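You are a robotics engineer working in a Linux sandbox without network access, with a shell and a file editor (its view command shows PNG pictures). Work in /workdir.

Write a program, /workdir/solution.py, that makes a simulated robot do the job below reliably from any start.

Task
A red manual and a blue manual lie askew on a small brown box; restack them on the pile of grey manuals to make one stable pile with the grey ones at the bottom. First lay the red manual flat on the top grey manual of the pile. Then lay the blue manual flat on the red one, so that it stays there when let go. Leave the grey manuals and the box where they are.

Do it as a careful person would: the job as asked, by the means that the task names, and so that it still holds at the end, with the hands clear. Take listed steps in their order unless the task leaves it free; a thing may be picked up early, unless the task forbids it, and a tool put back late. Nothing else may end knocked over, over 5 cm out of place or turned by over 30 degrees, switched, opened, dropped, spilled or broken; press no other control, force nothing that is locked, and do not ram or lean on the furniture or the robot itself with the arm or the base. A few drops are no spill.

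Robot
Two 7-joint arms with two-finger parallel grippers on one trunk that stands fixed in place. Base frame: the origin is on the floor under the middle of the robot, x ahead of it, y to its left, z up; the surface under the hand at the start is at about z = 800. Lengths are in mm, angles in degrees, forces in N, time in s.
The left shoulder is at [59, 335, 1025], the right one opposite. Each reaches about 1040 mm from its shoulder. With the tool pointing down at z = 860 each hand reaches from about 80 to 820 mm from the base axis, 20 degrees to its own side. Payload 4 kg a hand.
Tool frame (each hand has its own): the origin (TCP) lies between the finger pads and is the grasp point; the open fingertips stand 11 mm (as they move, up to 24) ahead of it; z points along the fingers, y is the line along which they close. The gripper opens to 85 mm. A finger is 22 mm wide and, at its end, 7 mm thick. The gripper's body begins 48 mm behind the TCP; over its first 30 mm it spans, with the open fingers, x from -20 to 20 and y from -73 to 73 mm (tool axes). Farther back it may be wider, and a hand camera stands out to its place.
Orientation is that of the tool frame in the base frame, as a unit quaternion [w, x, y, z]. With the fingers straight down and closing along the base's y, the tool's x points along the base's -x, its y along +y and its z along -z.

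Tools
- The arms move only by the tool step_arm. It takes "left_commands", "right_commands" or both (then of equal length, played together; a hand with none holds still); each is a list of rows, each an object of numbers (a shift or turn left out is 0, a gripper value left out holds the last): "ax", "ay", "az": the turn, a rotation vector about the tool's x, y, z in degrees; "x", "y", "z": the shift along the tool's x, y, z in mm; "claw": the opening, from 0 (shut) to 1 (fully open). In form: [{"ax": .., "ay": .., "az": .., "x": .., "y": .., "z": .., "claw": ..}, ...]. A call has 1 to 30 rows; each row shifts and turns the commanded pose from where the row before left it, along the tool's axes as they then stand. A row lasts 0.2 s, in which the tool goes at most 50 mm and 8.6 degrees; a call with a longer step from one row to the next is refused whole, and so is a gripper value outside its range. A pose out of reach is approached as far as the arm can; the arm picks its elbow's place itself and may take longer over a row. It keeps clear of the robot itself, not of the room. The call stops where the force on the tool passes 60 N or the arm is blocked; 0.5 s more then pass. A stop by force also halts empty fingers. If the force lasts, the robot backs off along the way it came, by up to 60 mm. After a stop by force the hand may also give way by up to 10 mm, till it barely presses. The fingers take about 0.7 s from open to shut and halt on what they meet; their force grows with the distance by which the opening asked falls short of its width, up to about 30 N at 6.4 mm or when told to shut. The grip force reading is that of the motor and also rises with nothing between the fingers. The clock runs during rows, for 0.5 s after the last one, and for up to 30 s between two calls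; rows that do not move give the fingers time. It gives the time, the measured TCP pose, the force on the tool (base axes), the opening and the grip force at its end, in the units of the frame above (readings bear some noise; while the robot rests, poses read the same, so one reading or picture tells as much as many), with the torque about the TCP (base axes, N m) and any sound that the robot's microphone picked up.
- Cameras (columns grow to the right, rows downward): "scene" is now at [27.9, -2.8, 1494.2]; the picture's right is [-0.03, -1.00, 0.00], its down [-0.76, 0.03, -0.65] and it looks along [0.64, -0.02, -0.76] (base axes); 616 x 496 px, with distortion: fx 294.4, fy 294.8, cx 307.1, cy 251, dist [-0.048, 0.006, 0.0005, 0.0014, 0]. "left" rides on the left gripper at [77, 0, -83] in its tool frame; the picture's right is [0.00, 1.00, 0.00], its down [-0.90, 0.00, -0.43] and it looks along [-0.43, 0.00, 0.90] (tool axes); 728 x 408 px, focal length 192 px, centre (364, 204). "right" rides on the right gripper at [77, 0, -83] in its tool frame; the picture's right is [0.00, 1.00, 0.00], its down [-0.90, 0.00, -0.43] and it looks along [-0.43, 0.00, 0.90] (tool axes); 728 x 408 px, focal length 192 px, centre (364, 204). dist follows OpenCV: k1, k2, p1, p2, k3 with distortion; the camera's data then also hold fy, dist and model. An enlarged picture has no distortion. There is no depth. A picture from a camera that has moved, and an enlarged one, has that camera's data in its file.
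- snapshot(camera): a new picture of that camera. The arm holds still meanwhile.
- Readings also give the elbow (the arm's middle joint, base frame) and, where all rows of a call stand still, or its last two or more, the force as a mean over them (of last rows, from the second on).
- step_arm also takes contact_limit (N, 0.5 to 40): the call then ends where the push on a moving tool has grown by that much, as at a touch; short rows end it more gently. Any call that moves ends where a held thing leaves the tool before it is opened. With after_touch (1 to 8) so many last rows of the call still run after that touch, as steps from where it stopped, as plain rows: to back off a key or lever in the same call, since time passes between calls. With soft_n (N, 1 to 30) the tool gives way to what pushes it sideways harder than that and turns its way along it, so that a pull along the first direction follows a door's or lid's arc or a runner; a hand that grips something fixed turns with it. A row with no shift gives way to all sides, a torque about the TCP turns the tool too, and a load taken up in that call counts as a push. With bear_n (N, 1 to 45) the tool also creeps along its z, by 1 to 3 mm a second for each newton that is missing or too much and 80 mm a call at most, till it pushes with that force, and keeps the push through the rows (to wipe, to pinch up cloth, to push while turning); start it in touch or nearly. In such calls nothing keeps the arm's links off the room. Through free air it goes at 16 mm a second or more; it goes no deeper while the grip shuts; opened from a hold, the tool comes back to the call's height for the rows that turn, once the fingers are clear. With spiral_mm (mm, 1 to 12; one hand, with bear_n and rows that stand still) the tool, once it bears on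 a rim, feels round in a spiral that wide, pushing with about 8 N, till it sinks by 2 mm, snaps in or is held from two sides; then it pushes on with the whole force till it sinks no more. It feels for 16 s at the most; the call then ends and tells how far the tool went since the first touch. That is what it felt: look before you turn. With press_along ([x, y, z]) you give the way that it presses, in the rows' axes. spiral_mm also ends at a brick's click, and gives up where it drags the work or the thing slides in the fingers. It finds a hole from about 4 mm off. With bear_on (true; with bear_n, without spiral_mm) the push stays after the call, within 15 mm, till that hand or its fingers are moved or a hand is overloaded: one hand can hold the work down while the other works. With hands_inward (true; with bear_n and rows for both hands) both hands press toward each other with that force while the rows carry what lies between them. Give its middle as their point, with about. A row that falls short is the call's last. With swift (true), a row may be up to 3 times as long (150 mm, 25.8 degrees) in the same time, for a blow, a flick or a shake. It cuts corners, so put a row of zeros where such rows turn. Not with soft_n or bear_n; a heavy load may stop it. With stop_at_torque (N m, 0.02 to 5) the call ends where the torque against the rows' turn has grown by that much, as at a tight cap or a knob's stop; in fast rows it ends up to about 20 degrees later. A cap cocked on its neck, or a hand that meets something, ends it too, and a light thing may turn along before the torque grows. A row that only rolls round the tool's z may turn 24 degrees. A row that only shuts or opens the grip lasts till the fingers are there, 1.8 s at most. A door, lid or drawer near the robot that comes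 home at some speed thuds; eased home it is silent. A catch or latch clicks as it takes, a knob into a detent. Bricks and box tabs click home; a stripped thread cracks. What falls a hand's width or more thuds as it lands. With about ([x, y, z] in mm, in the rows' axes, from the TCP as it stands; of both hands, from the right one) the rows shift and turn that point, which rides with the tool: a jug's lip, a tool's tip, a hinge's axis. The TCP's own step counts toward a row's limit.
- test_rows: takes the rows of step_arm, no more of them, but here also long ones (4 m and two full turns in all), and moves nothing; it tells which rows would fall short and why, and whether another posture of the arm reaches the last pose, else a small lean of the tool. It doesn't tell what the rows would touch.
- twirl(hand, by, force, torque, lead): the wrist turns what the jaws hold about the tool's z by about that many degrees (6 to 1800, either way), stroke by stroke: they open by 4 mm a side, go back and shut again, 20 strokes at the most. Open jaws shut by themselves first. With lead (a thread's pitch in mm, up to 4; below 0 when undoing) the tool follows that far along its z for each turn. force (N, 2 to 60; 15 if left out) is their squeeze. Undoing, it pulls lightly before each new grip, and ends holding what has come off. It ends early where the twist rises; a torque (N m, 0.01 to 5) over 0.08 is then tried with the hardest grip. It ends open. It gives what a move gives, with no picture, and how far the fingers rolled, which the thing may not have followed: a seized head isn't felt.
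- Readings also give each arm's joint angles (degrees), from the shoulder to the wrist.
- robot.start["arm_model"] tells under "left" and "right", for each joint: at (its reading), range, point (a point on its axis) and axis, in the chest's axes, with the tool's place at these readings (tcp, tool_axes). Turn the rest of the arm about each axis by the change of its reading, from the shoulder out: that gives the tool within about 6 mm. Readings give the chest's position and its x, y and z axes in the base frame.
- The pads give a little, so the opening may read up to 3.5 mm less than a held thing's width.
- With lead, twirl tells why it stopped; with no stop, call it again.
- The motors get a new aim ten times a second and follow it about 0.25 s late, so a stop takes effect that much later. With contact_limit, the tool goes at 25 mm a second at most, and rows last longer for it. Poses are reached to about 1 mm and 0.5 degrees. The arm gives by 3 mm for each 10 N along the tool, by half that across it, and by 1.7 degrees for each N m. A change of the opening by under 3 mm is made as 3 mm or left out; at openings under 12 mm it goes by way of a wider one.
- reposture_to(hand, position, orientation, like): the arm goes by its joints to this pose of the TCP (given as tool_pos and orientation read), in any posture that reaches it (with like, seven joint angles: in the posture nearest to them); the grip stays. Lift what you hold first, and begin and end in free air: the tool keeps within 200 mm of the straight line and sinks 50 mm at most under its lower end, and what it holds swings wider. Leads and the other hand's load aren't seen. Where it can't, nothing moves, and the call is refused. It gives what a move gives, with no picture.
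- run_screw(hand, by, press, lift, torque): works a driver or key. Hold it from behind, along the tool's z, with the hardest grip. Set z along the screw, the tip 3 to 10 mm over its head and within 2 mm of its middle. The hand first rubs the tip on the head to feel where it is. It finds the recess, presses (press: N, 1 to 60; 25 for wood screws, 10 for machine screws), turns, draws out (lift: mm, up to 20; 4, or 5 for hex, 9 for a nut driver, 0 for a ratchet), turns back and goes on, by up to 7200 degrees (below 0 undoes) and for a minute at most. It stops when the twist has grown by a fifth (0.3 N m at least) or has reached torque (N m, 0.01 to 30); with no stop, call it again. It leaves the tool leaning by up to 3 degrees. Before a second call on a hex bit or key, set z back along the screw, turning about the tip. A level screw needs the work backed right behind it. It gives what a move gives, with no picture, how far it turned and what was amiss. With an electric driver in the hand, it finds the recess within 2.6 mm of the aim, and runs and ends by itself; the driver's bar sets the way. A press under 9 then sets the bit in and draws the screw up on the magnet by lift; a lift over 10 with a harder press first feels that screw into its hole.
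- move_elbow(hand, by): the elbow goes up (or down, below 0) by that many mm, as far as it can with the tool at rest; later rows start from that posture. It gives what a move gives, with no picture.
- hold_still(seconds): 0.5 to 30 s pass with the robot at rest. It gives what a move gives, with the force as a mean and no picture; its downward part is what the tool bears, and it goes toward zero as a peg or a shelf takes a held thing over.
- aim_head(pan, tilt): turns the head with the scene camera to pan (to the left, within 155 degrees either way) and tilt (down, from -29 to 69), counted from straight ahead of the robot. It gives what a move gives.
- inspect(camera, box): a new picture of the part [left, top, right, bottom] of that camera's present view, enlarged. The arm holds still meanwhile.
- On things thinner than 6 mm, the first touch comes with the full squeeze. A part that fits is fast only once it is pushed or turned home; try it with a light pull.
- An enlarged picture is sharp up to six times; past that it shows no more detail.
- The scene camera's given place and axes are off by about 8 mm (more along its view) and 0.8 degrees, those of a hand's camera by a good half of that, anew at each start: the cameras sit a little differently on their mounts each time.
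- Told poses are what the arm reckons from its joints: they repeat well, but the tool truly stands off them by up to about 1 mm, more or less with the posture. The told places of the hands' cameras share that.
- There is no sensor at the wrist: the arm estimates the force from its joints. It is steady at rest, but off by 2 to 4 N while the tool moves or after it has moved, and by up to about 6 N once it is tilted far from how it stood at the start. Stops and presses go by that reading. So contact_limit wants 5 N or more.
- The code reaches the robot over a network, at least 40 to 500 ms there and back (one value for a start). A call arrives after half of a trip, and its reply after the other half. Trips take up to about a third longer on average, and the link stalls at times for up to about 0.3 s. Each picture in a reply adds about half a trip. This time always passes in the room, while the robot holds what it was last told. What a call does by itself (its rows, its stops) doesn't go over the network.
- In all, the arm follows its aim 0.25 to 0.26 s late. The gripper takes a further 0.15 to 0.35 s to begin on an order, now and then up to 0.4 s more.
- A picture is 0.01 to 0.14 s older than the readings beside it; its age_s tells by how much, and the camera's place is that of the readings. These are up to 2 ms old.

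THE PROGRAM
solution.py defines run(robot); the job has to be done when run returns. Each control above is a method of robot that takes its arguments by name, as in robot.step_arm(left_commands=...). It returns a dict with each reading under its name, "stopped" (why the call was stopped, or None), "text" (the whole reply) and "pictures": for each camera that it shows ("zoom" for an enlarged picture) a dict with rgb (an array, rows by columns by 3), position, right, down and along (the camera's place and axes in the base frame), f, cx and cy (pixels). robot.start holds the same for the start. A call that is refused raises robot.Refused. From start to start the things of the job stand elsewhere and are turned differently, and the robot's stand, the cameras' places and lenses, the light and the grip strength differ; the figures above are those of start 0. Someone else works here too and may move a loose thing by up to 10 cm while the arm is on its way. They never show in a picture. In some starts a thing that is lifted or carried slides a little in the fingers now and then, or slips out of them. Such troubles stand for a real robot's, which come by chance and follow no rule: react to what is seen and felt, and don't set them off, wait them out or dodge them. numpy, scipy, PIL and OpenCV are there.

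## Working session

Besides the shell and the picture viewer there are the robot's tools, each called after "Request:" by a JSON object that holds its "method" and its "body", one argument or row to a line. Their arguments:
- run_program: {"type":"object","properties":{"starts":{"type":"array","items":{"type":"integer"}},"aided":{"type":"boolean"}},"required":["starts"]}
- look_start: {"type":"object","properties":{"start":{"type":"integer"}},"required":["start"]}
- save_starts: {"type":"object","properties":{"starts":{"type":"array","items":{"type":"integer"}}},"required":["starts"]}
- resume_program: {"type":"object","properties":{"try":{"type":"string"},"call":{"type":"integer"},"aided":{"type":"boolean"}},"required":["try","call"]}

Start 0 reads:
clock: 0.0
left_tool_pos: [467.0, 277.8, 1082.1]
left_orientation: [0.0, 0.0, 1.0, 0.0]
left_force: [0.0, 0.0, 0.0]
left_wrist_torque: [0.0, 0.0, 0.0]
left_gripper_width: 85.2
left_gripper_force: 0.1
left_joint angles: [-15.2, 16.0, -30.4, 83.3, 8.1, 82.8, 164.9]
left_elbow: [167.0, 366.0, 1430.0]
right_tool_pos: [450.1, -92.3, 1102.4]
right_orientation: [0.0, -0.001, 1.0, -0.001]
right_force: [0.0, 0.0, 0.0]
right_wrist_torque: [0.0, 0.0, 0.0]
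right_gripper_width: 85.2
right_gripper_force: 0.1
right_joint angles: [18.3, 21.2, -20.3, 71.2, 7.3, 88.8, 142.6]
right_elbow: [205.0, -288.1, 1418.1]
chest position: [-0.1, 0.1, 1024.7]
chest axes: [[1.0, 0.0004, 0.0], [-0.0004, 1.0, 0.0], [0.0, 0.0, 1.0]]
head pan, tilt: [-1.9, 49.8]
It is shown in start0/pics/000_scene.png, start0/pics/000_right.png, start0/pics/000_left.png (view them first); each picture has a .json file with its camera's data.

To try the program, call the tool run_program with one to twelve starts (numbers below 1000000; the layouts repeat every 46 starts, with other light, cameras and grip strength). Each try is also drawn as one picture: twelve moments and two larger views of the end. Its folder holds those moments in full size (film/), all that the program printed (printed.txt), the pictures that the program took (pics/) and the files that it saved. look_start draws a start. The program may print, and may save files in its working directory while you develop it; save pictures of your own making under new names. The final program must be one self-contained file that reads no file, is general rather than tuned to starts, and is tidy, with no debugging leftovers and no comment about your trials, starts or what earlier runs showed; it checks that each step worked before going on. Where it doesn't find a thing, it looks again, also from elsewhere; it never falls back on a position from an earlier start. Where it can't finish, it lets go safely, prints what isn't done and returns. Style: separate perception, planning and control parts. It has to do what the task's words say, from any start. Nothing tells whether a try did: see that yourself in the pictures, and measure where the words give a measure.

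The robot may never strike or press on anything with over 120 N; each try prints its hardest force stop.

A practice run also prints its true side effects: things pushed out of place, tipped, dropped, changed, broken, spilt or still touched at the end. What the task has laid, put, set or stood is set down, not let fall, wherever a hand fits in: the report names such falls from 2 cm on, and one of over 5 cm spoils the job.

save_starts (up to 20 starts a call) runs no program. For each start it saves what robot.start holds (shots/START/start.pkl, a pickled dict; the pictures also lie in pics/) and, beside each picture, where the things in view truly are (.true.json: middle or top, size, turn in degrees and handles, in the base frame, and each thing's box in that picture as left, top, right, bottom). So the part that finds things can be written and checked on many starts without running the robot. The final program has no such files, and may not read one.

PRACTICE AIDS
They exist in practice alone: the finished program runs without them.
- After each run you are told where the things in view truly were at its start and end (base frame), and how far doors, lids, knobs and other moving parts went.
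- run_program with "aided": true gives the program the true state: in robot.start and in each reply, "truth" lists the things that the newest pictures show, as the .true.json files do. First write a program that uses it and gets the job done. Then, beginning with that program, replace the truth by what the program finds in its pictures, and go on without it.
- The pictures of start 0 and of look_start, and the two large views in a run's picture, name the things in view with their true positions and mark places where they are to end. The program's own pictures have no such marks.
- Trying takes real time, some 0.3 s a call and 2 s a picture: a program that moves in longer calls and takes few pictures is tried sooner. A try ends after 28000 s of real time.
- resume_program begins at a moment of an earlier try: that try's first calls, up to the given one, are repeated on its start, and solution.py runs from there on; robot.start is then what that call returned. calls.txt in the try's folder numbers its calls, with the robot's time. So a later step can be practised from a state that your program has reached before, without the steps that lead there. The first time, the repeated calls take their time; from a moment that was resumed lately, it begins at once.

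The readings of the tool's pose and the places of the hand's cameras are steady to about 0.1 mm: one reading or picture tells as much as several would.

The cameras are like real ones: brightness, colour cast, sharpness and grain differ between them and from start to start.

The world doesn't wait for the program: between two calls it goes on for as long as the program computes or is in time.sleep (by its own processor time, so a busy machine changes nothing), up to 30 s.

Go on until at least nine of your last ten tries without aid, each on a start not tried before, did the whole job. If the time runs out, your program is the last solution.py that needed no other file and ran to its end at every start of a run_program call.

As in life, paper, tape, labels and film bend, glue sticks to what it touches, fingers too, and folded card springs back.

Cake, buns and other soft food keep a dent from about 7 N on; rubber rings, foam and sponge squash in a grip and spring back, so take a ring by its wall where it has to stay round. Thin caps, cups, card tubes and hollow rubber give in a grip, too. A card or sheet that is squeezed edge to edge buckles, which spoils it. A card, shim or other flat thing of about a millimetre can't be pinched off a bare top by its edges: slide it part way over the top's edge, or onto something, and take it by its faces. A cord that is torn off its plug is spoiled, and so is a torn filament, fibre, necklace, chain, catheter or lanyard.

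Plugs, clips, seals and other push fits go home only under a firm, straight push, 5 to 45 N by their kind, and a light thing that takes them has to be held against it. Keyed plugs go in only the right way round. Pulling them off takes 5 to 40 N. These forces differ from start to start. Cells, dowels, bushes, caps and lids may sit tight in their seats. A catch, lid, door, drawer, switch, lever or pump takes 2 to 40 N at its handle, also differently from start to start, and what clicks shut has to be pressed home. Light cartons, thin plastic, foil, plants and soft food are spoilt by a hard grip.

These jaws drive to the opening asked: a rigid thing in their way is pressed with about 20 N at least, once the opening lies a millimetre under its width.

```bash
cd /workdir; ls -laR . | head -50; cat start0/pics/*.json; nproc; python3 -V
```

```text
.:
total 16
drwxr-xr-x  4 agent agent 4096 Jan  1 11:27 .
drwxr-xr-x 22 root  root  4096 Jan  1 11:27 ..
drwxr-xr-x  2 agent agent 4096 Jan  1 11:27 pics
drwxr-xr-x  3 agent agent 4096 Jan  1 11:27 start0

./pics:
total 8
drwxr-xr-x 2 agent agent 4096 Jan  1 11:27 .
drwxr-xr-x 4 agent agent 4096 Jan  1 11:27 ..

./start0:
total 12
drwxr-xr-x 3 agent agent 4096 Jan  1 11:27 .
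drwxr-xr-x 4 agent agent 4096 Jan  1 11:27 ..
drwxr-xr-x 2 agent agent 4096 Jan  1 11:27 pics

./start0/pics:
total 1280
drwxr-xr-x 2 agent agent   4096 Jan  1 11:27 .
drwxr-xr-x 3 agent agent   4096 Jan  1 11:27 ..
-rw-r--r-- 1 agent agent    193 Jan  1  1970 000_left.json
-rw-r--r-- 1 agent agent 395655 Jan  1  1970 000_left.png
-rw-r--r-- 1 agent agent    195 Jan  1  1970 000_right.json
-rw-r--r-- 1 agent agent 443390 Jan  1  1970 000_right.png
-rw-r--r-- 1 agent agent    270 Jan  1  1970 000_scene.json
-rw-r--r-- 1 agent agent 446131 Jan  1  1970 000_scene.png
{"position": [390.3, 278.2, 1165.2], "right": [0.0018, 1.0, -0.0008], "down": [0.9019, -0.0013, 0.432], "along": [0.432, -0.0015, -0.9019], "f": 192.5, "cx": 364.0, "cy": 204.0, "age_s": 0.034}{"position": [373.0, -92.9, 1185.8], "right": [-0.0005, 1.0, -0.0022], "down": [0.9024, 0.0013, 0.4307], "along": [0.4307, -0.0018, -0.9024], "f": 192.5, "cx": 364.0, "cy": 204.0, "age_s": 0.027}{"position": [27.9, -2.8, 1494.2], "right": [-0.0331, -0.9995, 0.0], "down": [-0.7638, 0.0253, -0.645], "along": [0.6447, -0.0213, -0.7642], "f": 294.4, "cx": 307.1, "cy": 251.0, "fy": 294.8, "dist": [-0.048, 0.006, 0.0005, 0.0014, 0], "model": "radial", "age_s": 0.039}2
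Python 3.13.15
```

View /workdir/start0/pics/000_scene.png

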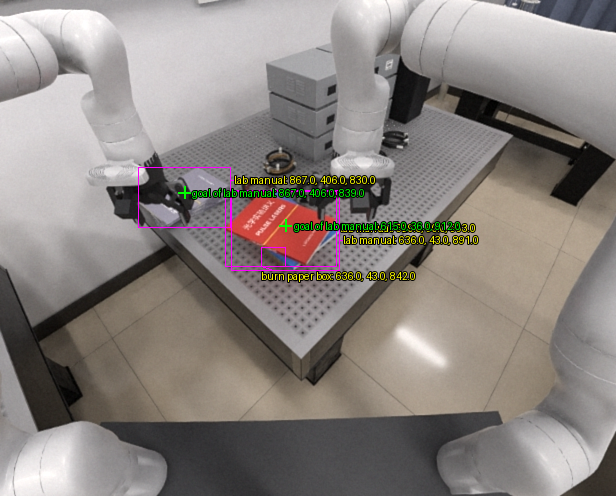

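View /workdir/start0/pics/000_right.png

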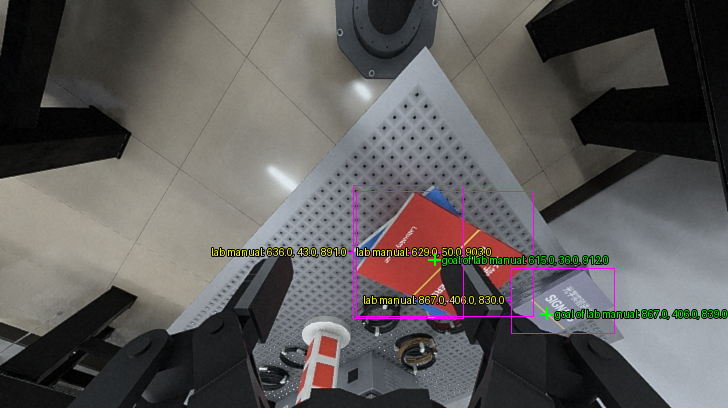

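View /workdir/start0/pics/000_left.png

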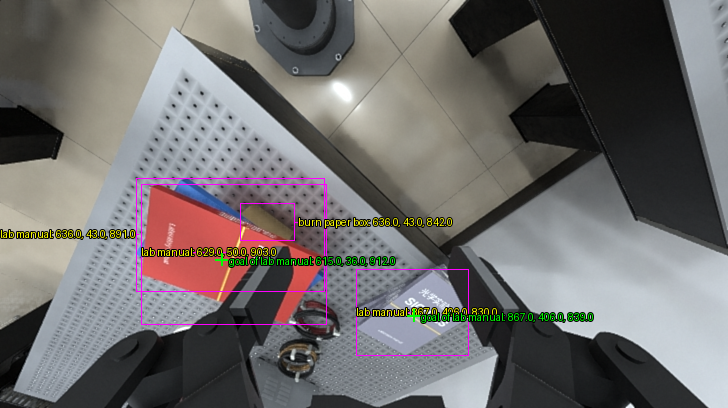

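Request:
{"method": "save_starts", "body": {
  "starts": [0,1,2,3,4,5,6,7,8,9,10,11,12,13,14,15,16,17,18,19]
}}

```text
shots/0: start.pkl, pics/000_scene.true.json, pics/000_right.true.json, pics/000_left.true.json
shots/1: start.pkl, pics/000_scene.true.json, pics/000_right.true.json, pics/000_left.true.json
shots/2: start.pkl, pics/000_scene.true.json, pics/000_right.true.json, pics/000_left.true.json
shots/3: start.pkl, pics/000_scene.true.json, pics/000_right.true.json, pics/000_left.true.json
shots/4: start.pkl, pics/000_scene.true.json, pics/000_right.true.json, pics/000_left.true.json
shots/5: start.pkl, pics/000_scene.true.json, pics/000_right.true.json, pics/000_left.true.json
shots/6: start.pkl, pics/000_scene.true.json, pics/000_right.true.json, pics/000_left.true.json
shots/7: start.pkl, pics/000_scene.true.json, pics/000_right.true.json, pics/000_left.true.json
shots/8: start.pkl, pics/000_scene.true.json, pics/000_right.true.json, pics/000_left.true.json
shots/9: start.pkl, pics/000_scene.true.json, pics/000_right.true.json, pics/000_left.true.json
shots/10: start.pkl, pics/000_scene.true.json, pics/000_right.true.json, pics/000_left.true.json
shots/11: start.pkl, pics/000_scene.true.json, pics/000_right.true.json, pics/000_left.true.json
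shots/12: start.pkl, pics/000_scene.true.json, pics/000_right.true.json, pics/000_left.true.json
shots/13: start.pkl, pics/000_scene.true.json, pics/000_right.true.json, pics/000_left.true.json
shots/14: start.pkl, pics/000_scene.true.json, pics/000_right.true.json, pics/000_left.true.json
shots/15: start.pkl, pics/000_scene.true.json, pics/000_right.true.json, pics/000_left.true.json
shots/16: start.pkl, pics/000_scene.true.json, pics/000_right.true.json, pics/000_left.true.json
shots/17: start.pkl, pics/000_scene.true.json, pics/000_right.true.json, pics/000_left.true.json
shots/18: start.pkl, pics/000_scene.true.json, pics/000_right.true.json, pics/000_left.true.json
shots/19: start.pkl, pics/000_scene.true.json, pics/000_right.true.json, pics/000_left.true.json
```

```bash
cd /workdir; ls shots/0/pics; for c in scene left right; do cat shots/0/pics/000_$c.true.json; echo; done; python3 -c "
import pickle
s=pickle.load(open('shots/0/start.pkl','rb'))
for k,v in s.items():
    if k=='pictures':
        for c,p in v.items(): print(c,{a:(b if a!='rgb' else b.shape) for a,b in p.items()})
    else: print(k,':',v)
"
```

```text
000_left.json
000_left.png
000_left.true.json
000_right.json
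000_right.png
000_right.true.json
000_scene.json
000_scene.png
000_scene.true.json
{"time_s": 0.0, "things": [{"name": "lab manual", "centre": [629.0, 50.0, 903.0], "size": [185.0, 260.0, 12.0], "yaw": -30.0, "tilt": 0, "foot_top_z": [897.0, 909.0], "box": [225, 191, 336, 266]}, {"name": "lab manual", "centre": [867.0, 406.0, 830.0], "size": [185.0, 260.0, 12.0], "yaw": 49.0, "tilt": 0, "foot_top_z": [824.0, 836.0], "box": [138, 167, 230, 227]}, {"name": "lab manual", "centre": [636.0, 43.0, 891.0], "size": [185.0, 260.0, 12.0], "yaw": -45.0, "tilt": 0, "foot_top_z": [885.0, 897.0], "box": [231, 190, 339, 270]}, {"name": "burn paper box", "centre": [636.0, 43.0, 842.0], "size": [120.0, 100.0, 85.0], "yaw": -45.0, "tilt": 0, "foot_top_z": [800.0, 885.0], "box": [261, 247, 285, 266]}]}
{"time_s": 0.0, "things": [{"name": "lab manual", "centre": [629.0, 50.0, 903.0], "size": [185.0, 260.0, 12.0], "yaw": -30.0, "tilt": 0, "foot_top_z": [897.0, 909.0], "box": [141, 184, 326, 324]}, {"name": "lab manual", "centre": [867.0, 406.0, 830.0], "size": [185.0, 260.0, 12.0], "yaw": 49.0, "tilt": 0, "foot_top_z": [824.0, 836.0], "box": [356, 269, 468, 355]}, {"name": "lab manual", "centre": [636.0, 43.0, 891.0], "size": [185.0, 260.0, 12.0], "yaw": -45.0, "tilt": 0, "foot_top_z": [885.0, 897.0], "box": [136, 178, 324, 291]}, {"name": "burn paper box", "centre": [636.0, 43.0, 842.0], "size": [120.0, 100.0, 85.0], "yaw": -45.0, "tilt": 0, "foot_top_z": [800.0, 885.0], "box": [240, 203, 294, 240]}]}
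{"time_s": 0.0, "things": [{"name": "lab manual", "centre": [629.0, 50.0, 903.0], "size": [185.0, 260.0, 12.0], "yaw": -30.0, "tilt": 0, "foot_top_z": [897.0, 909.0], "box": [356, 191, 533, 316]}, {"name": "lab manual", "centre": [867.0, 406.0, 830.0], "size": [185.0, 260.0, 12.0], "yaw": 49.0, "tilt": 0, "foot_top_z": [824.0, 836.0], "box": [511, 268, 614, 333]}, {"name": "lab manual", "centre": [636.0, 43.0, 891.0], "size": [185.0, 260.0, 12.0], "yaw": -45.0, "tilt": 0, "foot_top_z": [885.0, 897.0], "box": [353, 185, 463, 318]}, {"name": "burn paper box", "centre": [636.0, 43.0, 842.0], "size": [120.0, 100.0, 85.0], "yaw": -45.0, "tilt": 0, "foot_top_z": [800.0, 885.0]}]}
stopped : None
text : clock: 0.0
left_tool_pos: [467.0, 277.8, 1082.1]
left_orientation: [0.0, 0.0, 1.0, 0.0]
left_force: [0.0, 0.0, 0.0]
left_wrist_torque: [0.0, 0.0, 0.0]
left_gripper_width: 85.2
left_gripper_force: 0.1
left_joint angles: [-15.2, 16.0, -30.4, 83.3, 8.1, 82.8, 164.9]
left_elbow: [167.0, 366.0, 1430.0]
right_tool_pos: [450.1, -92.3, 1102.4]
right_orientation: [0.0, -0.001, 1.0, -0.001]
right_force: [0.0, 0.0, 0.0]
right_wrist_torque: [0.0, 0.0, 0.0]
right_gripper_width: 85.2
right_gripper_force: 0.1
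right_joint angles: [18.3, 21.2, -20.3, 71.2, 7.3, 88.8, 142.6]
right_elbow: [205.0, -288.1, 1418.1]
chest position: [-0.1, 0.1, 1024.7]
chest axes: [[1.0, 0.0004, 0.0], [-0.0004, 1.0, 0.0], [0.0, 0.0, 1.0]]
head pan, tilt: [-1.9, 49.8]
clock : 0.0
left_tool_pos : [467.0, 277.8, 1082.1]
left_orientation : [0.0, 0.0, 1.0, 0.0]
left_force : [0.0, 0.0, 0.0]
left_wrist_torque : [0.0, 0.0, 0.0]
left_gripper_width : 85.2
left_gripper_force : 0.1
left_joint angles : [-15.2, 16.0, -30.4, 83.3, 8.1, 82.8, 164.9]
left_elbow : [167.0, 366.0, 1430.0]
right_tool_pos : [450.1, -92.3, 1102.4]
right_orientation : [0.0, -0.001, 1.0, -0.001]
right_force : [0.0, 0.0, 0.0]
right_wrist_torque : [0.0, 0.0, 0.0]
right_gripper_width : 85.2
right_gripper_force : 0.1
right_joint angles : [18.3, 21.2, -20.3, 71.2, 7.3, 88.8, 142.6]
right_elbow : [205.0, -288.1, 1418.1]
chest position : [-0.1, 0.1, 1024.7]
chest axes : [[1.0, 0.0004, 0.0], [-0.0004, 1.0, 0.0], [0.0, 0.0, 1.0]]
head pan, tilt : [-1.9, 49.8]
scene {'position': array([  27.9,   -2.8, 1494.2]), 'right': array([-0.0331, -0.9995,  0.    ]), 'down': array([-0.7638,  0.0253, -0.645 ]), 'along': array([ 0.6447, -0.0213, -0.7642]), 'f': 294.4, 'cx': 307.1, 'cy': 251.0, 'fy': 294.8, 'dist': array([-0.048 ,  0.006 ,  0.0005,  0.0014,  0.    ]), 'model': 'radial', 'age_s': 0.039, 'rgb': (496, 616, 3)}
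right {'position': array([ 373. ,  -92.9, 1185.8]), 'right': array([-5.0e-04,  1.0e+00, -2.2e-03]), 'down': array([0.9024, 0.0013, 0.4307]), 'along': array([ 0.4307, -0.0018, -0.9024]), 'f': 192.5, 'cx': 364.0, 'cy': 204.0, 'age_s': 0.027, 'rgb': (408, 728, 3)}
left {'position': array([ 390.3,  278.2, 1165.2]), 'right': array([ 1.8e-03,  1.0e+00, -8.0e-04]), 'down': array([ 0.9019, -0.0013,  0.432 ]), 'along': array([ 0.432 , -0.0015, -0.9019]), 'f': 192.5, 'cx': 364.0, 'cy': 204.0, 'age_s': 0.034, 'rgb': (408, 728, 3)}
arm_model : {'left': {'at': [-15.23, 16.04, -30.36, 83.3, 8.1, 82.8, 164.89], 'range': [[-175.0, 175.0], [-126.0, 126.0], [-175.0, 175.0], [2.0, 145.0], [-175.0, 175.0], [-117.0, 117.0], [-175.0, 175.0]], 'point': [[60.0, 330.0, -128.4], [58.6, 335.2, 0.0], [113.0, 356.6, 202.2], [167.6, 365.7, 405.3], [365.6, 305.5, 380.2], [467.0, 277.8, 367.0], [467.1, 277.7, 199.5]], 'axis': [[0.0, 0.0, -1.0], [-0.2626, 0.9649, 0.0], [0.2666, 0.0726, 0.9611], [0.2421, 0.9601, -0.1397], [0.9576, -0.2596, -0.1246], [0.2617, 0.9652, 0.0001], [0.0007, 0.0, -1.0]], 'slides': [False, False, False, False, False, False, False], 'tcp': [467.2, 277.7, 57.5], 'tool_axes': [[-1.0, 0.0011, -0.0007], [0.0011, 1.0, 0.0], [0.0007, 0.0, -1.0]]}, 'right': {'at': [18.26, 21.23, -20.28, 71.21, 7.26, 88.84, 142.62], 'range': [[-175.0, 175.0], [-126.0, 126.0], [-175.0, 175.0], [2.0, 145.0], [-175.0, 175.0], [-117.0, 117.0], [-175.0, 175.0]], 'point': [[60.0, -330.0, -128.4], [61.7, -335.1, 0.0], [136.0, -317.3, 196.1], [204.5, -288.4, 393.0], [366.2, -156.7, 389.4], [450.2, -92.2, 387.1], [450.0, -92.3, 219.6]], 'axis': [[0.0, 0.0, 1.0], [-0.3134, 0.9496, 0.0], [-0.3438, -0.1135, -0.9321], [-0.6007, 0.7896, 0.1255], [-0.794, -0.6075, 0.0214], [-0.6077, 0.7942, -0.0008], [0.0003, 0.0013, 1.0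]], 'slides': [False, False, False, False, False, False, False], 'tcp': [450.0, -92.5, 77.6], 'tool_axes': [[-1.0, -0.0007, 0.0003], [-0.0007, 1.0, -0.0013], [-0.0003, -0.0013, -1.0]]}}
```

Request:
{"method": "save_starts", "body": {
  "starts": [20,21,22,23,24,25,26,27,28,29]
}}

```text
shots/20: start.pkl, pics/000_scene.true.json, pics/000_right.true.json, pics/000_left.true.json
shots/21: start.pkl, pics/000_scene.true.json, pics/000_right.true.json, pics/000_left.true.json
shots/22: start.pkl, pics/000_scene.true.json, pics/000_right.true.json, pics/000_left.true.json
shots/23: start.pkl, pics/000_scene.true.json, pics/000_right.true.json, pics/000_left.true.json
shots/24: start.pkl, pics/000_scene.true.json, pics/000_right.true.json, pics/000_left.true.json
shots/25: start.pkl, pics/000_scene.true.json, pics/000_right.true.json, pics/000_left.true.json
shots/26: start.pkl, pics/000_scene.true.json, pics/000_right.true.json, pics/000_left.true.json
shots/27: start.pkl, pics/000_scene.true.json, pics/000_right.true.json, pics/000_left.true.json
shots/28: start.pkl, pics/000_scene.true.json, pics/000_right.true.json, pics/000_left.true.json
shots/29: start.pkl, pics/000_scene.true.json, pics/000_right.true.json, pics/000_left.true.json
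```

```bash
cd /workdir; python3 -c "
import json,pickle
for i in range(30):
    s=pickle.load(open(f'shots/{i}/start.pkl','rb'))
    print(i, s['left_tool_pos'], s['right_tool_pos'], s['chest position'], s['head pan, tilt'])
    seen={}
    for c in ['scene','left','right']:
        for t in json.load(open(f'shots/{i}/pics/000_{c}.true.json'))['things']:
            seen[(t['name'],tuple(t['centre']))]=t
    for t in sorted(seen.values(),key=lambda t:-t['centre'][2]): print('    ',t['name'],t['centre'],t['size'],t['yaw'],t['tilt'])
"
```

```text
0 [467.0, 277.8, 1082.1] [450.1, -92.3, 1102.4] [-0.1, 0.1, 1024.7] [-1.9, 49.8]
     lab manual [629.0, 50.0, 903.0] [185.0, 260.0, 12.0] -30.0 0
     lab manual [636.0, 43.0, 891.0] [185.0, 260.0, 12.0] -45.0 0
     burn paper box [636.0, 43.0, 842.0] [120.0, 100.0, 85.0] -45.0 0
     lab manual [867.0, 406.0, 830.0] [185.0, 260.0, 12.0] 49.0 0
1 [368.6, 275.2, 1133.3] [454.4, -71.5, 1107.0] [-0.0, 0.1, 1024.8] [10.0, 53.2]
     lab manual [559.0, 49.0, 903.0] [185.0, 260.0, 12.0] -30.0 0
     lab manual [566.0, 42.0, 891.0] [185.0, 260.0, 12.0] -45.0 0
     burn paper box [566.0, 42.0, 842.0] [120.0, 100.0, 85.0] -45.0 0
     lab manual [881.0, 400.0, 830.0] [185.0, 260.0, 12.0] 49.0 0
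2 [408.7, 210.4, 1117.6] [444.6, -118.5, 1062.1] [-0.0, -0.1, 1024.7] [1.0, 43.8]
     lab manual [629.0, 50.0, 903.0] [185.0, 260.0, 12.0] -30.0 0
     lab manual [636.0, 43.0, 891.0] [185.0, 260.0, 12.0] -45.0 0
     burn paper box [636.0, 43.0, 842.0] [120.0, 100.0, 85.0] -45.0 0
     lab manual [831.0, 280.0, 830.0] [185.0, 260.0, 12.0] 49.0 0
3 [398.9, 227.5, 1107.4] [454.2, -68.3, 1027.8] [0.1, 0.1, 1024.8] [14.1, 43.2]
     lab manual [629.0, 50.0, 903.0] [185.0, 260.0, 12.0] -30.0 0
     lab manual [636.0, 43.0, 891.0] [185.0, 260.0, 12.0] -45.0 0
     burn paper box [636.0, 43.0, 842.0] [120.0, 100.0, 85.0] -45.0 0
     lab manual [949.0, 398.0, 830.0] [185.0, 260.0, 12.0] 49.0 0
4 [409.2, 208.9, 1101.3] [438.3, -138.3, 1112.3] [-0.0, -0.1, 1024.8] [14.9, 52.8]
     lab manual [629.0, 50.0, 903.0] [185.0, 260.0, 12.0] -30.0 0
     lab manual [636.0, 43.0, 891.0] [185.0, 260.0, 12.0] -45.0 0
     burn paper box [636.0, 43.0, 842.0] [120.0, 100.0, 85.0] -45.0 0
     lab manual [777.0, 226.0, 830.0] [185.0, 260.0, 12.0] 49.0 0
5 [459.4, -21.9, 1158.0] [389.4, -379.8, 1136.4] [-0.2, -0.2, 1024.8] [-24.8, 40.4]
     lab manual [480.0, -310.0, 903.0] [185.0, 260.0, 12.0] -75.0 0
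     lab manual [480.0, -320.0, 891.0] [185.0, 260.0, 12.0] -90.0 0
     burn paper box [480.0, -320.0, 842.0] [120.0, 100.0, 85.0] -90.0 0
     lab manual [900.0, -219.0, 830.0] [185.0, 260.0, 12.0] 4.0 0
     tied lead coil [600.0, -559.0, 828.0] [134.0, 110.0, 19.0] -53.0 0
     tied lead coil [600.0, -559.0, 809.0] [134.0, 110.0, 19.0] -90.0 0
6 [477.5, 406.2, 1058.9] [373.6, -40.0, 1137.7] [0.1, -0.0, 1024.9] [23.5, 38.4]
     lab manual [594.0, 85.0, 903.0] [185.0, 260.0, 12.0] -30.0 0
     lab manual [601.0, 78.0, 891.0] [185.0, 260.0, 12.0] -45.0 0
     burn paper box [601.0, 78.0, 842.0] [120.0, 100.0, 85.0] -45.0 0
     lab manual [788.0, 308.0, 830.0] [185.0, 260.0, 12.0] 49.0 0
     lab manual [788.0, 308.0, 818.0] [185.0, 260.0, 12.0] 42.0 0
     lab manual [788.0, 308.0, 806.0] [185.0, 260.0, 12.0] 35.0 0
7 [392.4, 240.0, 1120.9] [446.6, -107.8, 1103.3] [-0.1, -0.1, 1024.8] [3.8, 41.2]
     lab manual [700.0, 49.0, 903.0] [185.0, 260.0, 12.0] -30.0 0
     lab manual [707.0, 42.0, 891.0] [185.0, 260.0, 12.0] -45.0 0
     burn paper box [707.0, 42.0, 842.0] [120.0, 100.0, 85.0] -45.0 0
     lab manual [1027.0, 404.0, 830.0] [185.0, 260.0, 12.0] 49.0 0
8 [387.4, 248.9, 1152.9] [443.2, -120.9, 1133.7] [-0.0, 0.2, 1024.8] [1.3, 47.5]
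     lab manual [665.0, 85.0, 903.0] [185.0, 260.0, 12.0] -30.0 0
     lab manual [672.0, 78.0, 891.0] [185.0, 260.0, 12.0] -45.0 0
     burn paper box [672.0, 78.0, 842.0] [120.0, 100.0, 85.0] -45.0 0
     lab manual [866.0, 315.0, 830.0] [185.0, 260.0, 12.0] 49.0 0
9 [414.7, 351.6, 1111.2] [455.1, -65.2, 1055.4] [-0.0, -0.2, 1024.7] [5.5, 37.4]
     lab manual [629.0, 50.0, 903.0] [185.0, 260.0, 12.0] -30.0 0
     lab manual [636.0, 43.0, 891.0] [185.0, 260.0, 12.0] -45.0 0
     burn paper box [636.0, 43.0, 842.0] [120.0, 100.0, 85.0] -45.0 0
     lab manual [1022.0, 471.0, 830.0] [185.0, 260.0, 12.0] 49.0 0
10 [424.4, 339.8, 1091.0] [374.4, -35.7, 1115.1] [-0.1, 0.1, 1024.6] [22.2, 44.5]
     lab manual [629.0, 120.0, 903.0] [185.0, 260.0, 12.0] -30.0 0
     lab manual [636.0, 113.0, 891.0] [185.0, 260.0, 12.0] -45.0 0
     burn paper box [636.0, 113.0, 842.0] [120.0, 100.0, 85.0] -45.0 0
     lab manual [836.0, 355.0, 830.0] [185.0, 260.0, 12.0] 49.0 0
11 [400.2, 225.9, 1100.1] [441.8, -126.5, 1098.6] [0.0, -0.0, 1024.7] [21.2, 46.0]
     lab manual [594.0, 85.0, 903.0] [185.0, 260.0, 12.0] -30.0 0
     lab manual [601.0, 78.0, 891.0] [185.0, 260.0, 12.0] -45.0 0
     burn paper box [601.0, 78.0, 842.0] [120.0, 100.0, 85.0] -45.0 0
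     lab manual [774.0, 293.0, 830.0] [185.0, 260.0, 12.0] 49.0 0
12 [391.6, 241.5, 1101.6] [359.3, -109.9, 1150.2] [0.0, -0.0, 1024.9] [0.2, 51.7]
     lab manual [665.0, 85.0, 903.0] [185.0, 260.0, 12.0] -30.0 0
     lab manual [672.0, 78.0, 891.0] [185.0, 260.0, 12.0] -45.0 0
     burn paper box [672.0, 78.0, 842.0] [120.0, 100.0, 85.0] -45.0 0
     lab manual [911.0, 360.0, 830.0] [185.0, 260.0, 12.0] 49.0 0
13 [403.3, 221.1, 1136.4] [443.4, -120.3, 1071.2] [0.2, 0.0, 1024.9] [16.0, 35.3]
     lab manual [700.0, 49.0, 903.0] [185.0, 260.0, 12.0] -30.0 0
     lab manual [707.0, 42.0, 891.0] [185.0, 260.0, 12.0] -45.0 0
     burn paper box [707.0, 42.0, 842.0] [120.0, 100.0, 85.0] -45.0 0
     lab manual [957.0, 335.0, 830.0] [185.0, 260.0, 12.0] 49.0 0
14 [440.7, 318.1, 1053.1] [374.9, -31.6, 1056.3] [0.0, -0.0, 1024.8] [-1.0, 39.7]
     lab manual [594.0, 85.0, 903.0] [185.0, 260.0, 12.0] -30.0 0
     lab manual [601.0, 78.0, 891.0] [185.0, 260.0, 12.0] -45.0 0
     burn paper box [601.0, 78.0, 842.0] [120.0, 100.0, 85.0] -45.0 0
     lab manual [822.0, 342.0, 830.0] [185.0, 260.0, 12.0] 49.0 0
     lab manual [822.0, 342.0, 818.0] [185.0, 260.0, 12.0] 42.0 0
15 [497.8, 400.6, 1091.7] [372.5, -50.9, 1124.6] [0.0, 0.1, 1024.7] [11.3, 47.1]
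     lab manual [629.0, 50.0, 903.0] [185.0, 260.0, 12.0] -30.0 0
     lab manual [636.0, 43.0, 891.0] [185.0, 260.0, 12.0] -45.0 0
     burn paper box [636.0, 43.0, 842.0] [120.0, 100.0, 85.0] -45.0 0
     lab manual [934.0, 383.0, 830.0] [185.0, 260.0, 12.0] 49.0 0
16 [404.1, 219.5, 1143.6] [446.3, -110.7, 1102.5] [-0.0, -0.0, 1024.9] [-3.7, 52.5]
     lab manual [629.0, 49.0, 903.0] [185.0, 260.0, 12.0] -30.0 0
     lab manual [636.0, 42.0, 891.0] [185.0, 260.0, 12.0] -45.0 0
     burn paper box [636.0, 42.0, 842.0] [120.0, 100.0, 85.0] -45.0 0
     lab manual [774.0, 222.0, 830.0] [185.0, 260.0, 12.0] 49.0 0
17 [485.0, 339.8, 1054.6] [447.3, -107.2, 1071.2] [0.0, -0.0, 1024.7] [-0.7, 46.6]
     lab manual [629.0, 49.0, 903.0] [185.0, 260.0, 12.0] -30.0 0
     lab manual [636.0, 42.0, 891.0] [185.0, 260.0, 12.0] -45.0 0
     burn paper box [636.0, 42.0, 842.0] [120.0, 100.0, 85.0] -45.0 0
     lab manual [804.0, 252.0, 830.0] [185.0, 260.0, 12.0] 49.0 0
     lab manual [804.0, 252.0, 818.0] [185.0, 260.0, 12.0] 42.0 0
     lab manual [804.0, 252.0, 806.0] [185.0, 260.0, 12.0] 35.0 0
18 [436.2, 324.2, 1104.1] [443.0, -123.3, 1105.6] [-0.0, 0.0, 1024.8] [15.6, 51.6]
     lab manual [629.0, 50.0, 903.0] [185.0, 260.0, 12.0] -30.0 0
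     lab manual [636.0, 43.0, 891.0] [185.0, 260.0, 12.0] -45.0 0
     burn paper box [636.0, 43.0, 842.0] [120.0, 100.0, 85.0] -45.0 0
     lab manual [862.0, 311.0, 830.0] [185.0, 260.0, 12.0] 49.0 0
19 [492.0, 335.3, 1073.5] [450.2, -93.0, 1117.3] [0.2, -0.1, 1024.9] [4.7, 52.9]
     lab manual [629.0, 49.0, 903.0] [185.0, 260.0, 12.0] -30.0 0
     lab manual [636.0, 42.0, 891.0] [185.0, 260.0, 12.0] -45.0 0
     burn paper box [636.0, 42.0, 842.0] [120.0, 100.0, 85.0] -45.0 0
     lab manual [829.0, 277.0, 830.0] [185.0, 260.0, 12.0] 49.0 0
     lab manual [829.0, 277.0, 818.0] [185.0, 260.0, 12.0] 42.0 0
     lab manual [829.0, 277.0, 806.0] [185.0, 260.0, 12.0] 35.0 0
20 [393.9, 237.8, 1145.2] [371.8, -59.9, 1134.0] [-0.0, 0.1, 1024.8] [13.4, 41.7]
     lab manual [594.0, 85.0, 903.0] [185.0, 260.0, 12.0] -30.0 0
     lab manual [601.0, 78.0, 891.0] [185.0, 260.0, 12.0] -45.0 0
     burn paper box [601.0, 78.0, 842.0] [120.0, 100.0, 85.0] -45.0 0
     lab manual [846.0, 365.0, 830.0] [185.0, 260.0, 12.0] 49.0 0
21 [382.3, 255.8, 1144.7] [374.9, -30.3, 1060.7] [0.0, 0.0, 1024.8] [7.5, 43.3]
     lab manual [559.0, 50.0, 903.0] [185.0, 260.0, 12.0] -30.0 0
     lab manual [566.0, 43.0, 891.0] [185.0, 260.0, 12.0] -45.0 0
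     burn paper box [566.0, 43.0, 842.0] [120.0, 100.0, 85.0] -45.0 0
     lab manual [935.0, 455.0, 830.0] [185.0, 260.0, 12.0] 49.0 0
22 [474.5, 264.5, 1049.0] [370.4, -64.3, 1131.6] [-0.0, 0.1, 1024.9] [1.1, 38.0]
     lab manual [629.0, 49.0, 903.0] [185.0, 260.0, 12.0] -30.0 0
     lab manual [636.0, 42.0, 891.0] [185.0, 260.0, 12.0] -45.0 0
     burn paper box [636.0, 42.0, 842.0] [120.0, 100.0, 85.0] -45.0 0
     lab manual [831.0, 279.0, 830.0] [185.0, 260.0, 12.0] 49.0 0
     lab manual [831.0, 279.0, 818.0] [185.0, 260.0, 12.0] 42.0 0
     lab manual [831.0, 279.0, 806.0] [185.0, 260.0, 12.0] 35.0 0
23 [422.2, 343.3, 1122.8] [444.2, -117.9, 1072.9] [0.0, -0.0, 1024.6] [1.3, 51.5]
     lab manual [665.0, 85.0, 903.0] [185.0, 260.0, 12.0] -30.0 0
     lab manual [672.0, 78.0, 891.0] [185.0, 260.0, 12.0] -45.0 0
     burn paper box [672.0, 78.0, 842.0] [120.0, 100.0, 85.0] -45.0 0
     lab manual [850.0, 298.0, 830.0] [185.0, 260.0, 12.0] 49.0 0
24 [408.4, 211.0, 1143.8] [434.0, -151.5, 1127.2] [-0.2, -0.1, 1024.8] [7.8, 37.5]
     lab manual [629.0, 50.0, 903.0] [185.0, 260.0, 12.0] -30.0 0
     lab manual [636.0, 43.0, 891.0] [185.0, 260.0, 12.0] -45.0 0
     burn paper box [636.0, 43.0, 842.0] [120.0, 100.0, 85.0] -45.0 0
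     lab manual [817.0, 266.0, 830.0] [185.0, 260.0, 12.0] 49.0 0
25 [456.1, 295.6, 1097.9] [453.3, -77.3, 1099.4] [0.1, 0.1, 1024.9] [-2.9, 46.1]
     lab manual [629.0, 50.0, 903.0] [185.0, 260.0, 12.0] -30.0 0
     lab manual [636.0, 43.0, 891.0] [185.0, 260.0, 12.0] -45.0 0
     burn paper box [636.0, 43.0, 842.0] [120.0, 100.0, 85.0] -45.0 0
     lab manual [1008.0, 457.0, 830.0] [185.0, 260.0, 12.0] 49.0 0
26 [434.4, 326.8, 1062.0] [444.9, -116.9, 1117.1] [-0.0, 0.1, 1025.0] [8.7, 37.9]
     lab manual [629.0, 50.0, 903.0] [185.0, 260.0, 12.0] -30.0 0
     lab manual [636.0, 43.0, 891.0] [185.0, 260.0, 12.0] -45.0 0
     burn paper box [636.0, 43.0, 842.0] [120.0, 100.0, 85.0] -45.0 0
     lab manual [878.0, 327.0, 830.0] [185.0, 260.0, 12.0] 49.0 0
27 [464.9, 281.1, 1078.6] [453.8, -73.0, 1078.7] [0.2, -0.0, 1024.9] [9.1, 53.3]
     lab manual [629.0, 49.0, 903.0] [185.0, 260.0, 12.0] -30.0 0
     lab manual [636.0, 42.0, 891.0] [185.0, 260.0, 12.0] -45.0 0
     burn paper box [636.0, 42.0, 842.0] [120.0, 100.0, 85.0] -45.0 0
     lab manual [967.0, 415.0, 830.0] [185.0, 260.0, 12.0] 49.0 0
28 [431.1, 330.3, 1094.8] [453.4, -75.3, 1090.1] [0.1, -0.2, 1024.7] [0.1, 54.3]
     lab manual [559.0, 49.0, 903.0] [185.0, 260.0, 12.0] -30.0 0
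     lab manual [566.0, 42.0, 891.0] [185.0, 260.0, 12.0] -45.0 0
     burn paper box [566.0, 42.0, 842.0] [120.0, 100.0, 85.0] -45.0 0
     lab manual [762.0, 281.0, 830.0] [185.0, 260.0, 12.0] 49.0 0
     tied lead coil [791.0, -171.0, 828.0] [134.0, 110.0, 19.0] -8.0 0
     tied lead coil [798.0, 20.0, 828.0] [134.0, 110.0, 19.0] 66.0 0
     lab manual [762.0, 281.0, 818.0] [185.0, 260.0, 12.0] 42.0 0
     tied lead coil [791.0, -171.0, 809.0] [134.0, 110.0, 19.0] -45.0 0
     lab manual [762.0, 281.0, 806.0] [185.0, 260.0, 12.0] 35.0 0
29 [497.1, 355.0, 1056.5] [451.9, -85.9, 1028.0] [0.2, 0.1, 1024.7] [10.7, 48.1]
     lab manual [665.0, 85.0, 903.0] [185.0, 260.0, 12.0] -30.0 0
     lab manual [672.0, 78.0, 891.0] [185.0, 260.0, 12.0] -45.0 0
     burn paper box [672.0, 78.0, 842.0] [120.0, 100.0, 85.0] -45.0 0
     lab manual [917.0, 426.0, 830.0] [185.0, 260.0, 12.0] 49.0 0
```

```bash
cd /workdir; mkdir -p tmp; python3 -c "
import pickle,numpy as np
from PIL import Image
ims=[pickle.load(open(f'shots/{i}/start.pkl','rb'))['pictures']['scene']['rgb'] for i in range(12)]
Image.fromarray(np.vstack([np.hstack(ims[r*3:r*3+3]) for r in range(4)])).save('tmp/m.png')
"
```

```text
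(no output)
```

View /workdir/tmp/m.png

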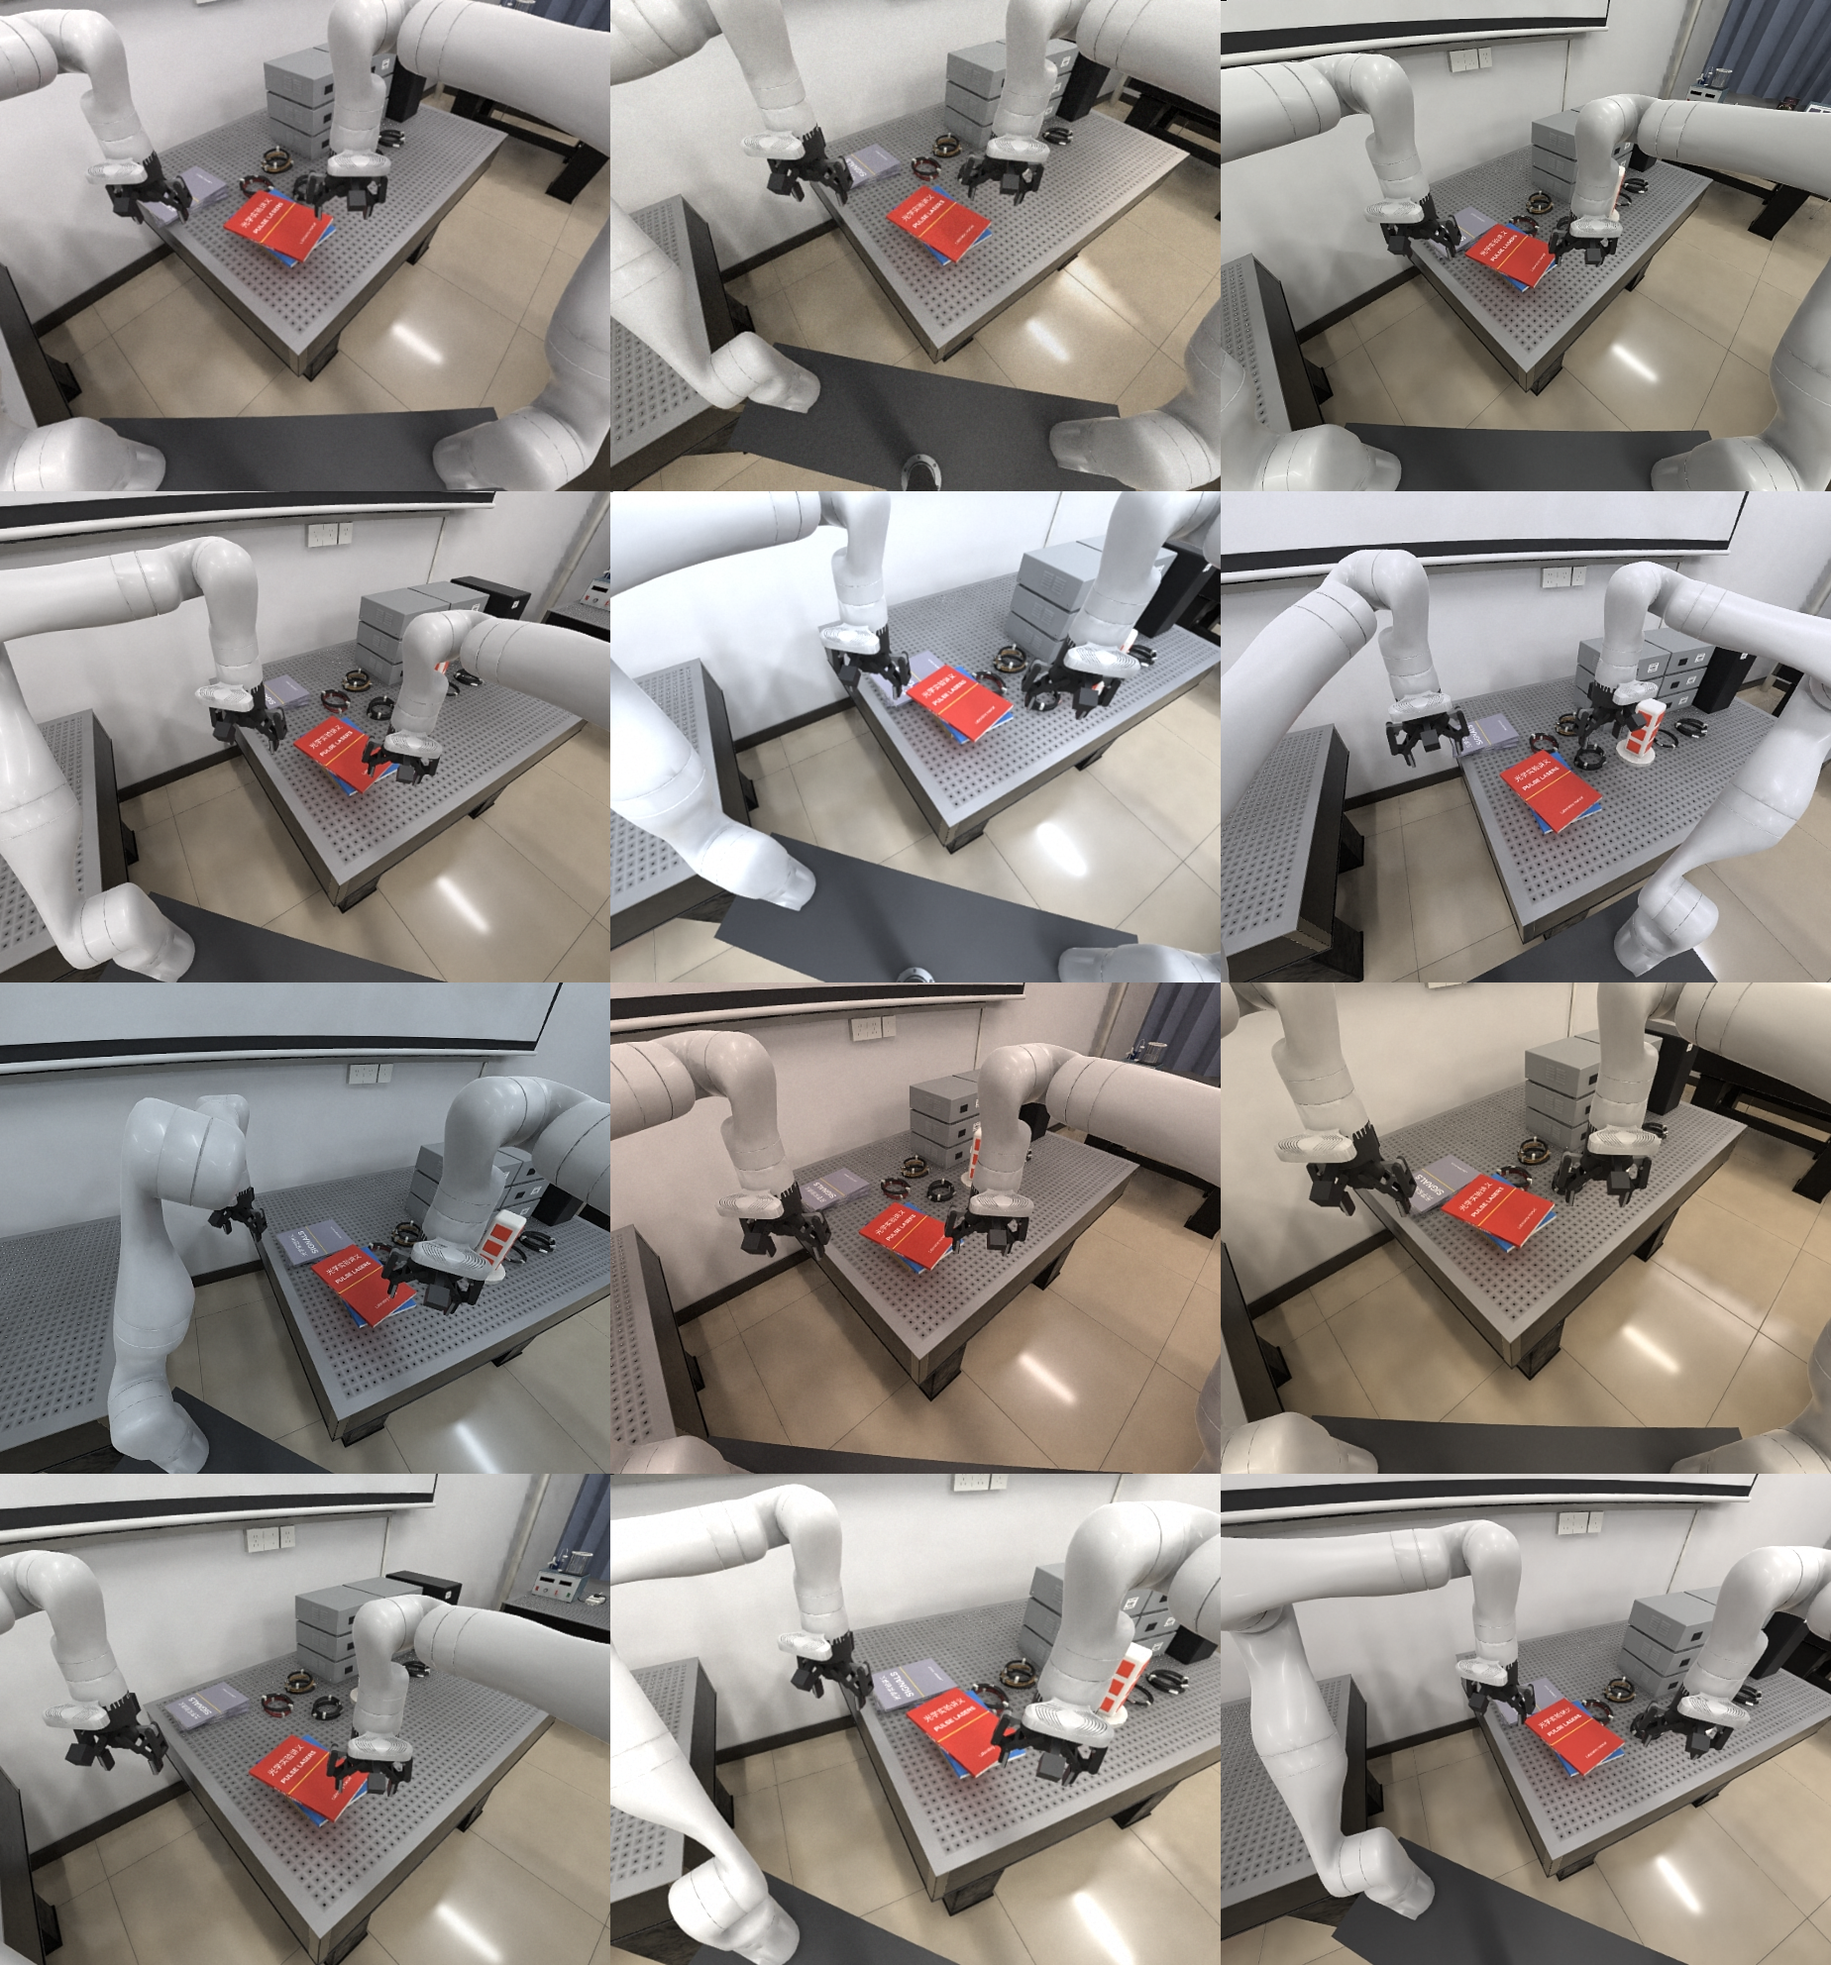

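```bash
cd /workdir; mkdir -p dev; cat > dev/util.py <<'E'
import pickle, json, numpy as np, cv2
def load(i): return pickle.load(open(f'/workdir/shots/{i}/start.pkl','rb'))
def project(p,X):
    d=np.asarray(X,float)-p['position']
    z=d@p['along']; x=d@p['right']/z; y=d@p['down']/z
    if p.get('dist') is not None:
        k1,k2,p1,p2,k3=p['dist']; r2=x*x+y*y; s=1+k1*r2+k2*r2**2+k3*r2**3
        x,y=x*s+2*p1*x*y+p2*(r2+2*x*x), y*s+p1*(r2+2*y*y)+2*p2*x*y
    return np.stack([p['cx']+p['f']*x,p['cy']+p.get('fy',p['f'])*y],-1),z
def ortho(p,z=800,x=(0,1500),y=(-700,1000),res=2.):
    xs=np.arange(x[1],x[0],-res); ys=np.arange(y[1],y[0],-res)
    X,Y=np.meshgrid(xs,ys,indexing='ij')
    uv,d=project(p,np.stack([X,Y,np.full_like(X,z)],-1))
    uv[d<1]=-1
    im=cv2.remap(p['rgb'],uv[...,0].astype('f4'),uv[...,1].astype('f4'),cv2.INTER_LINEAR)
    for v in range(x[0],x[1],100):
        r=int((x[1]-v)/res); cv2.line(im,(0,r),(im.shape[1],r),(0,200,0),1); cv2.putText(im,str(v),(0,r-2),0,.4,(255,255,0))
    for v in range(y[0],y[1],100):
        c=int((y[1]-v)/res); cv2.line(im,(c,0),(c,im.shape[0]),(0,200,0),1); cv2.putText(im,str(v),(c,12),0,.4,(255,255,0))
    return im
E
cd dev; python3 -c "
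from util import *
from PIL import Image
a=[ortho(load(9)['pictures'][c]) for c in ('scene','left')]
b=[ortho(load(5)['pictures'][c],y=(-900,800)) for c in ('scene','left')]
Image.fromarray(np.vstack([np.hstack(a),np.hstack(b)])).save('../tmp/m.png')
"
```

```text
(no output)
```

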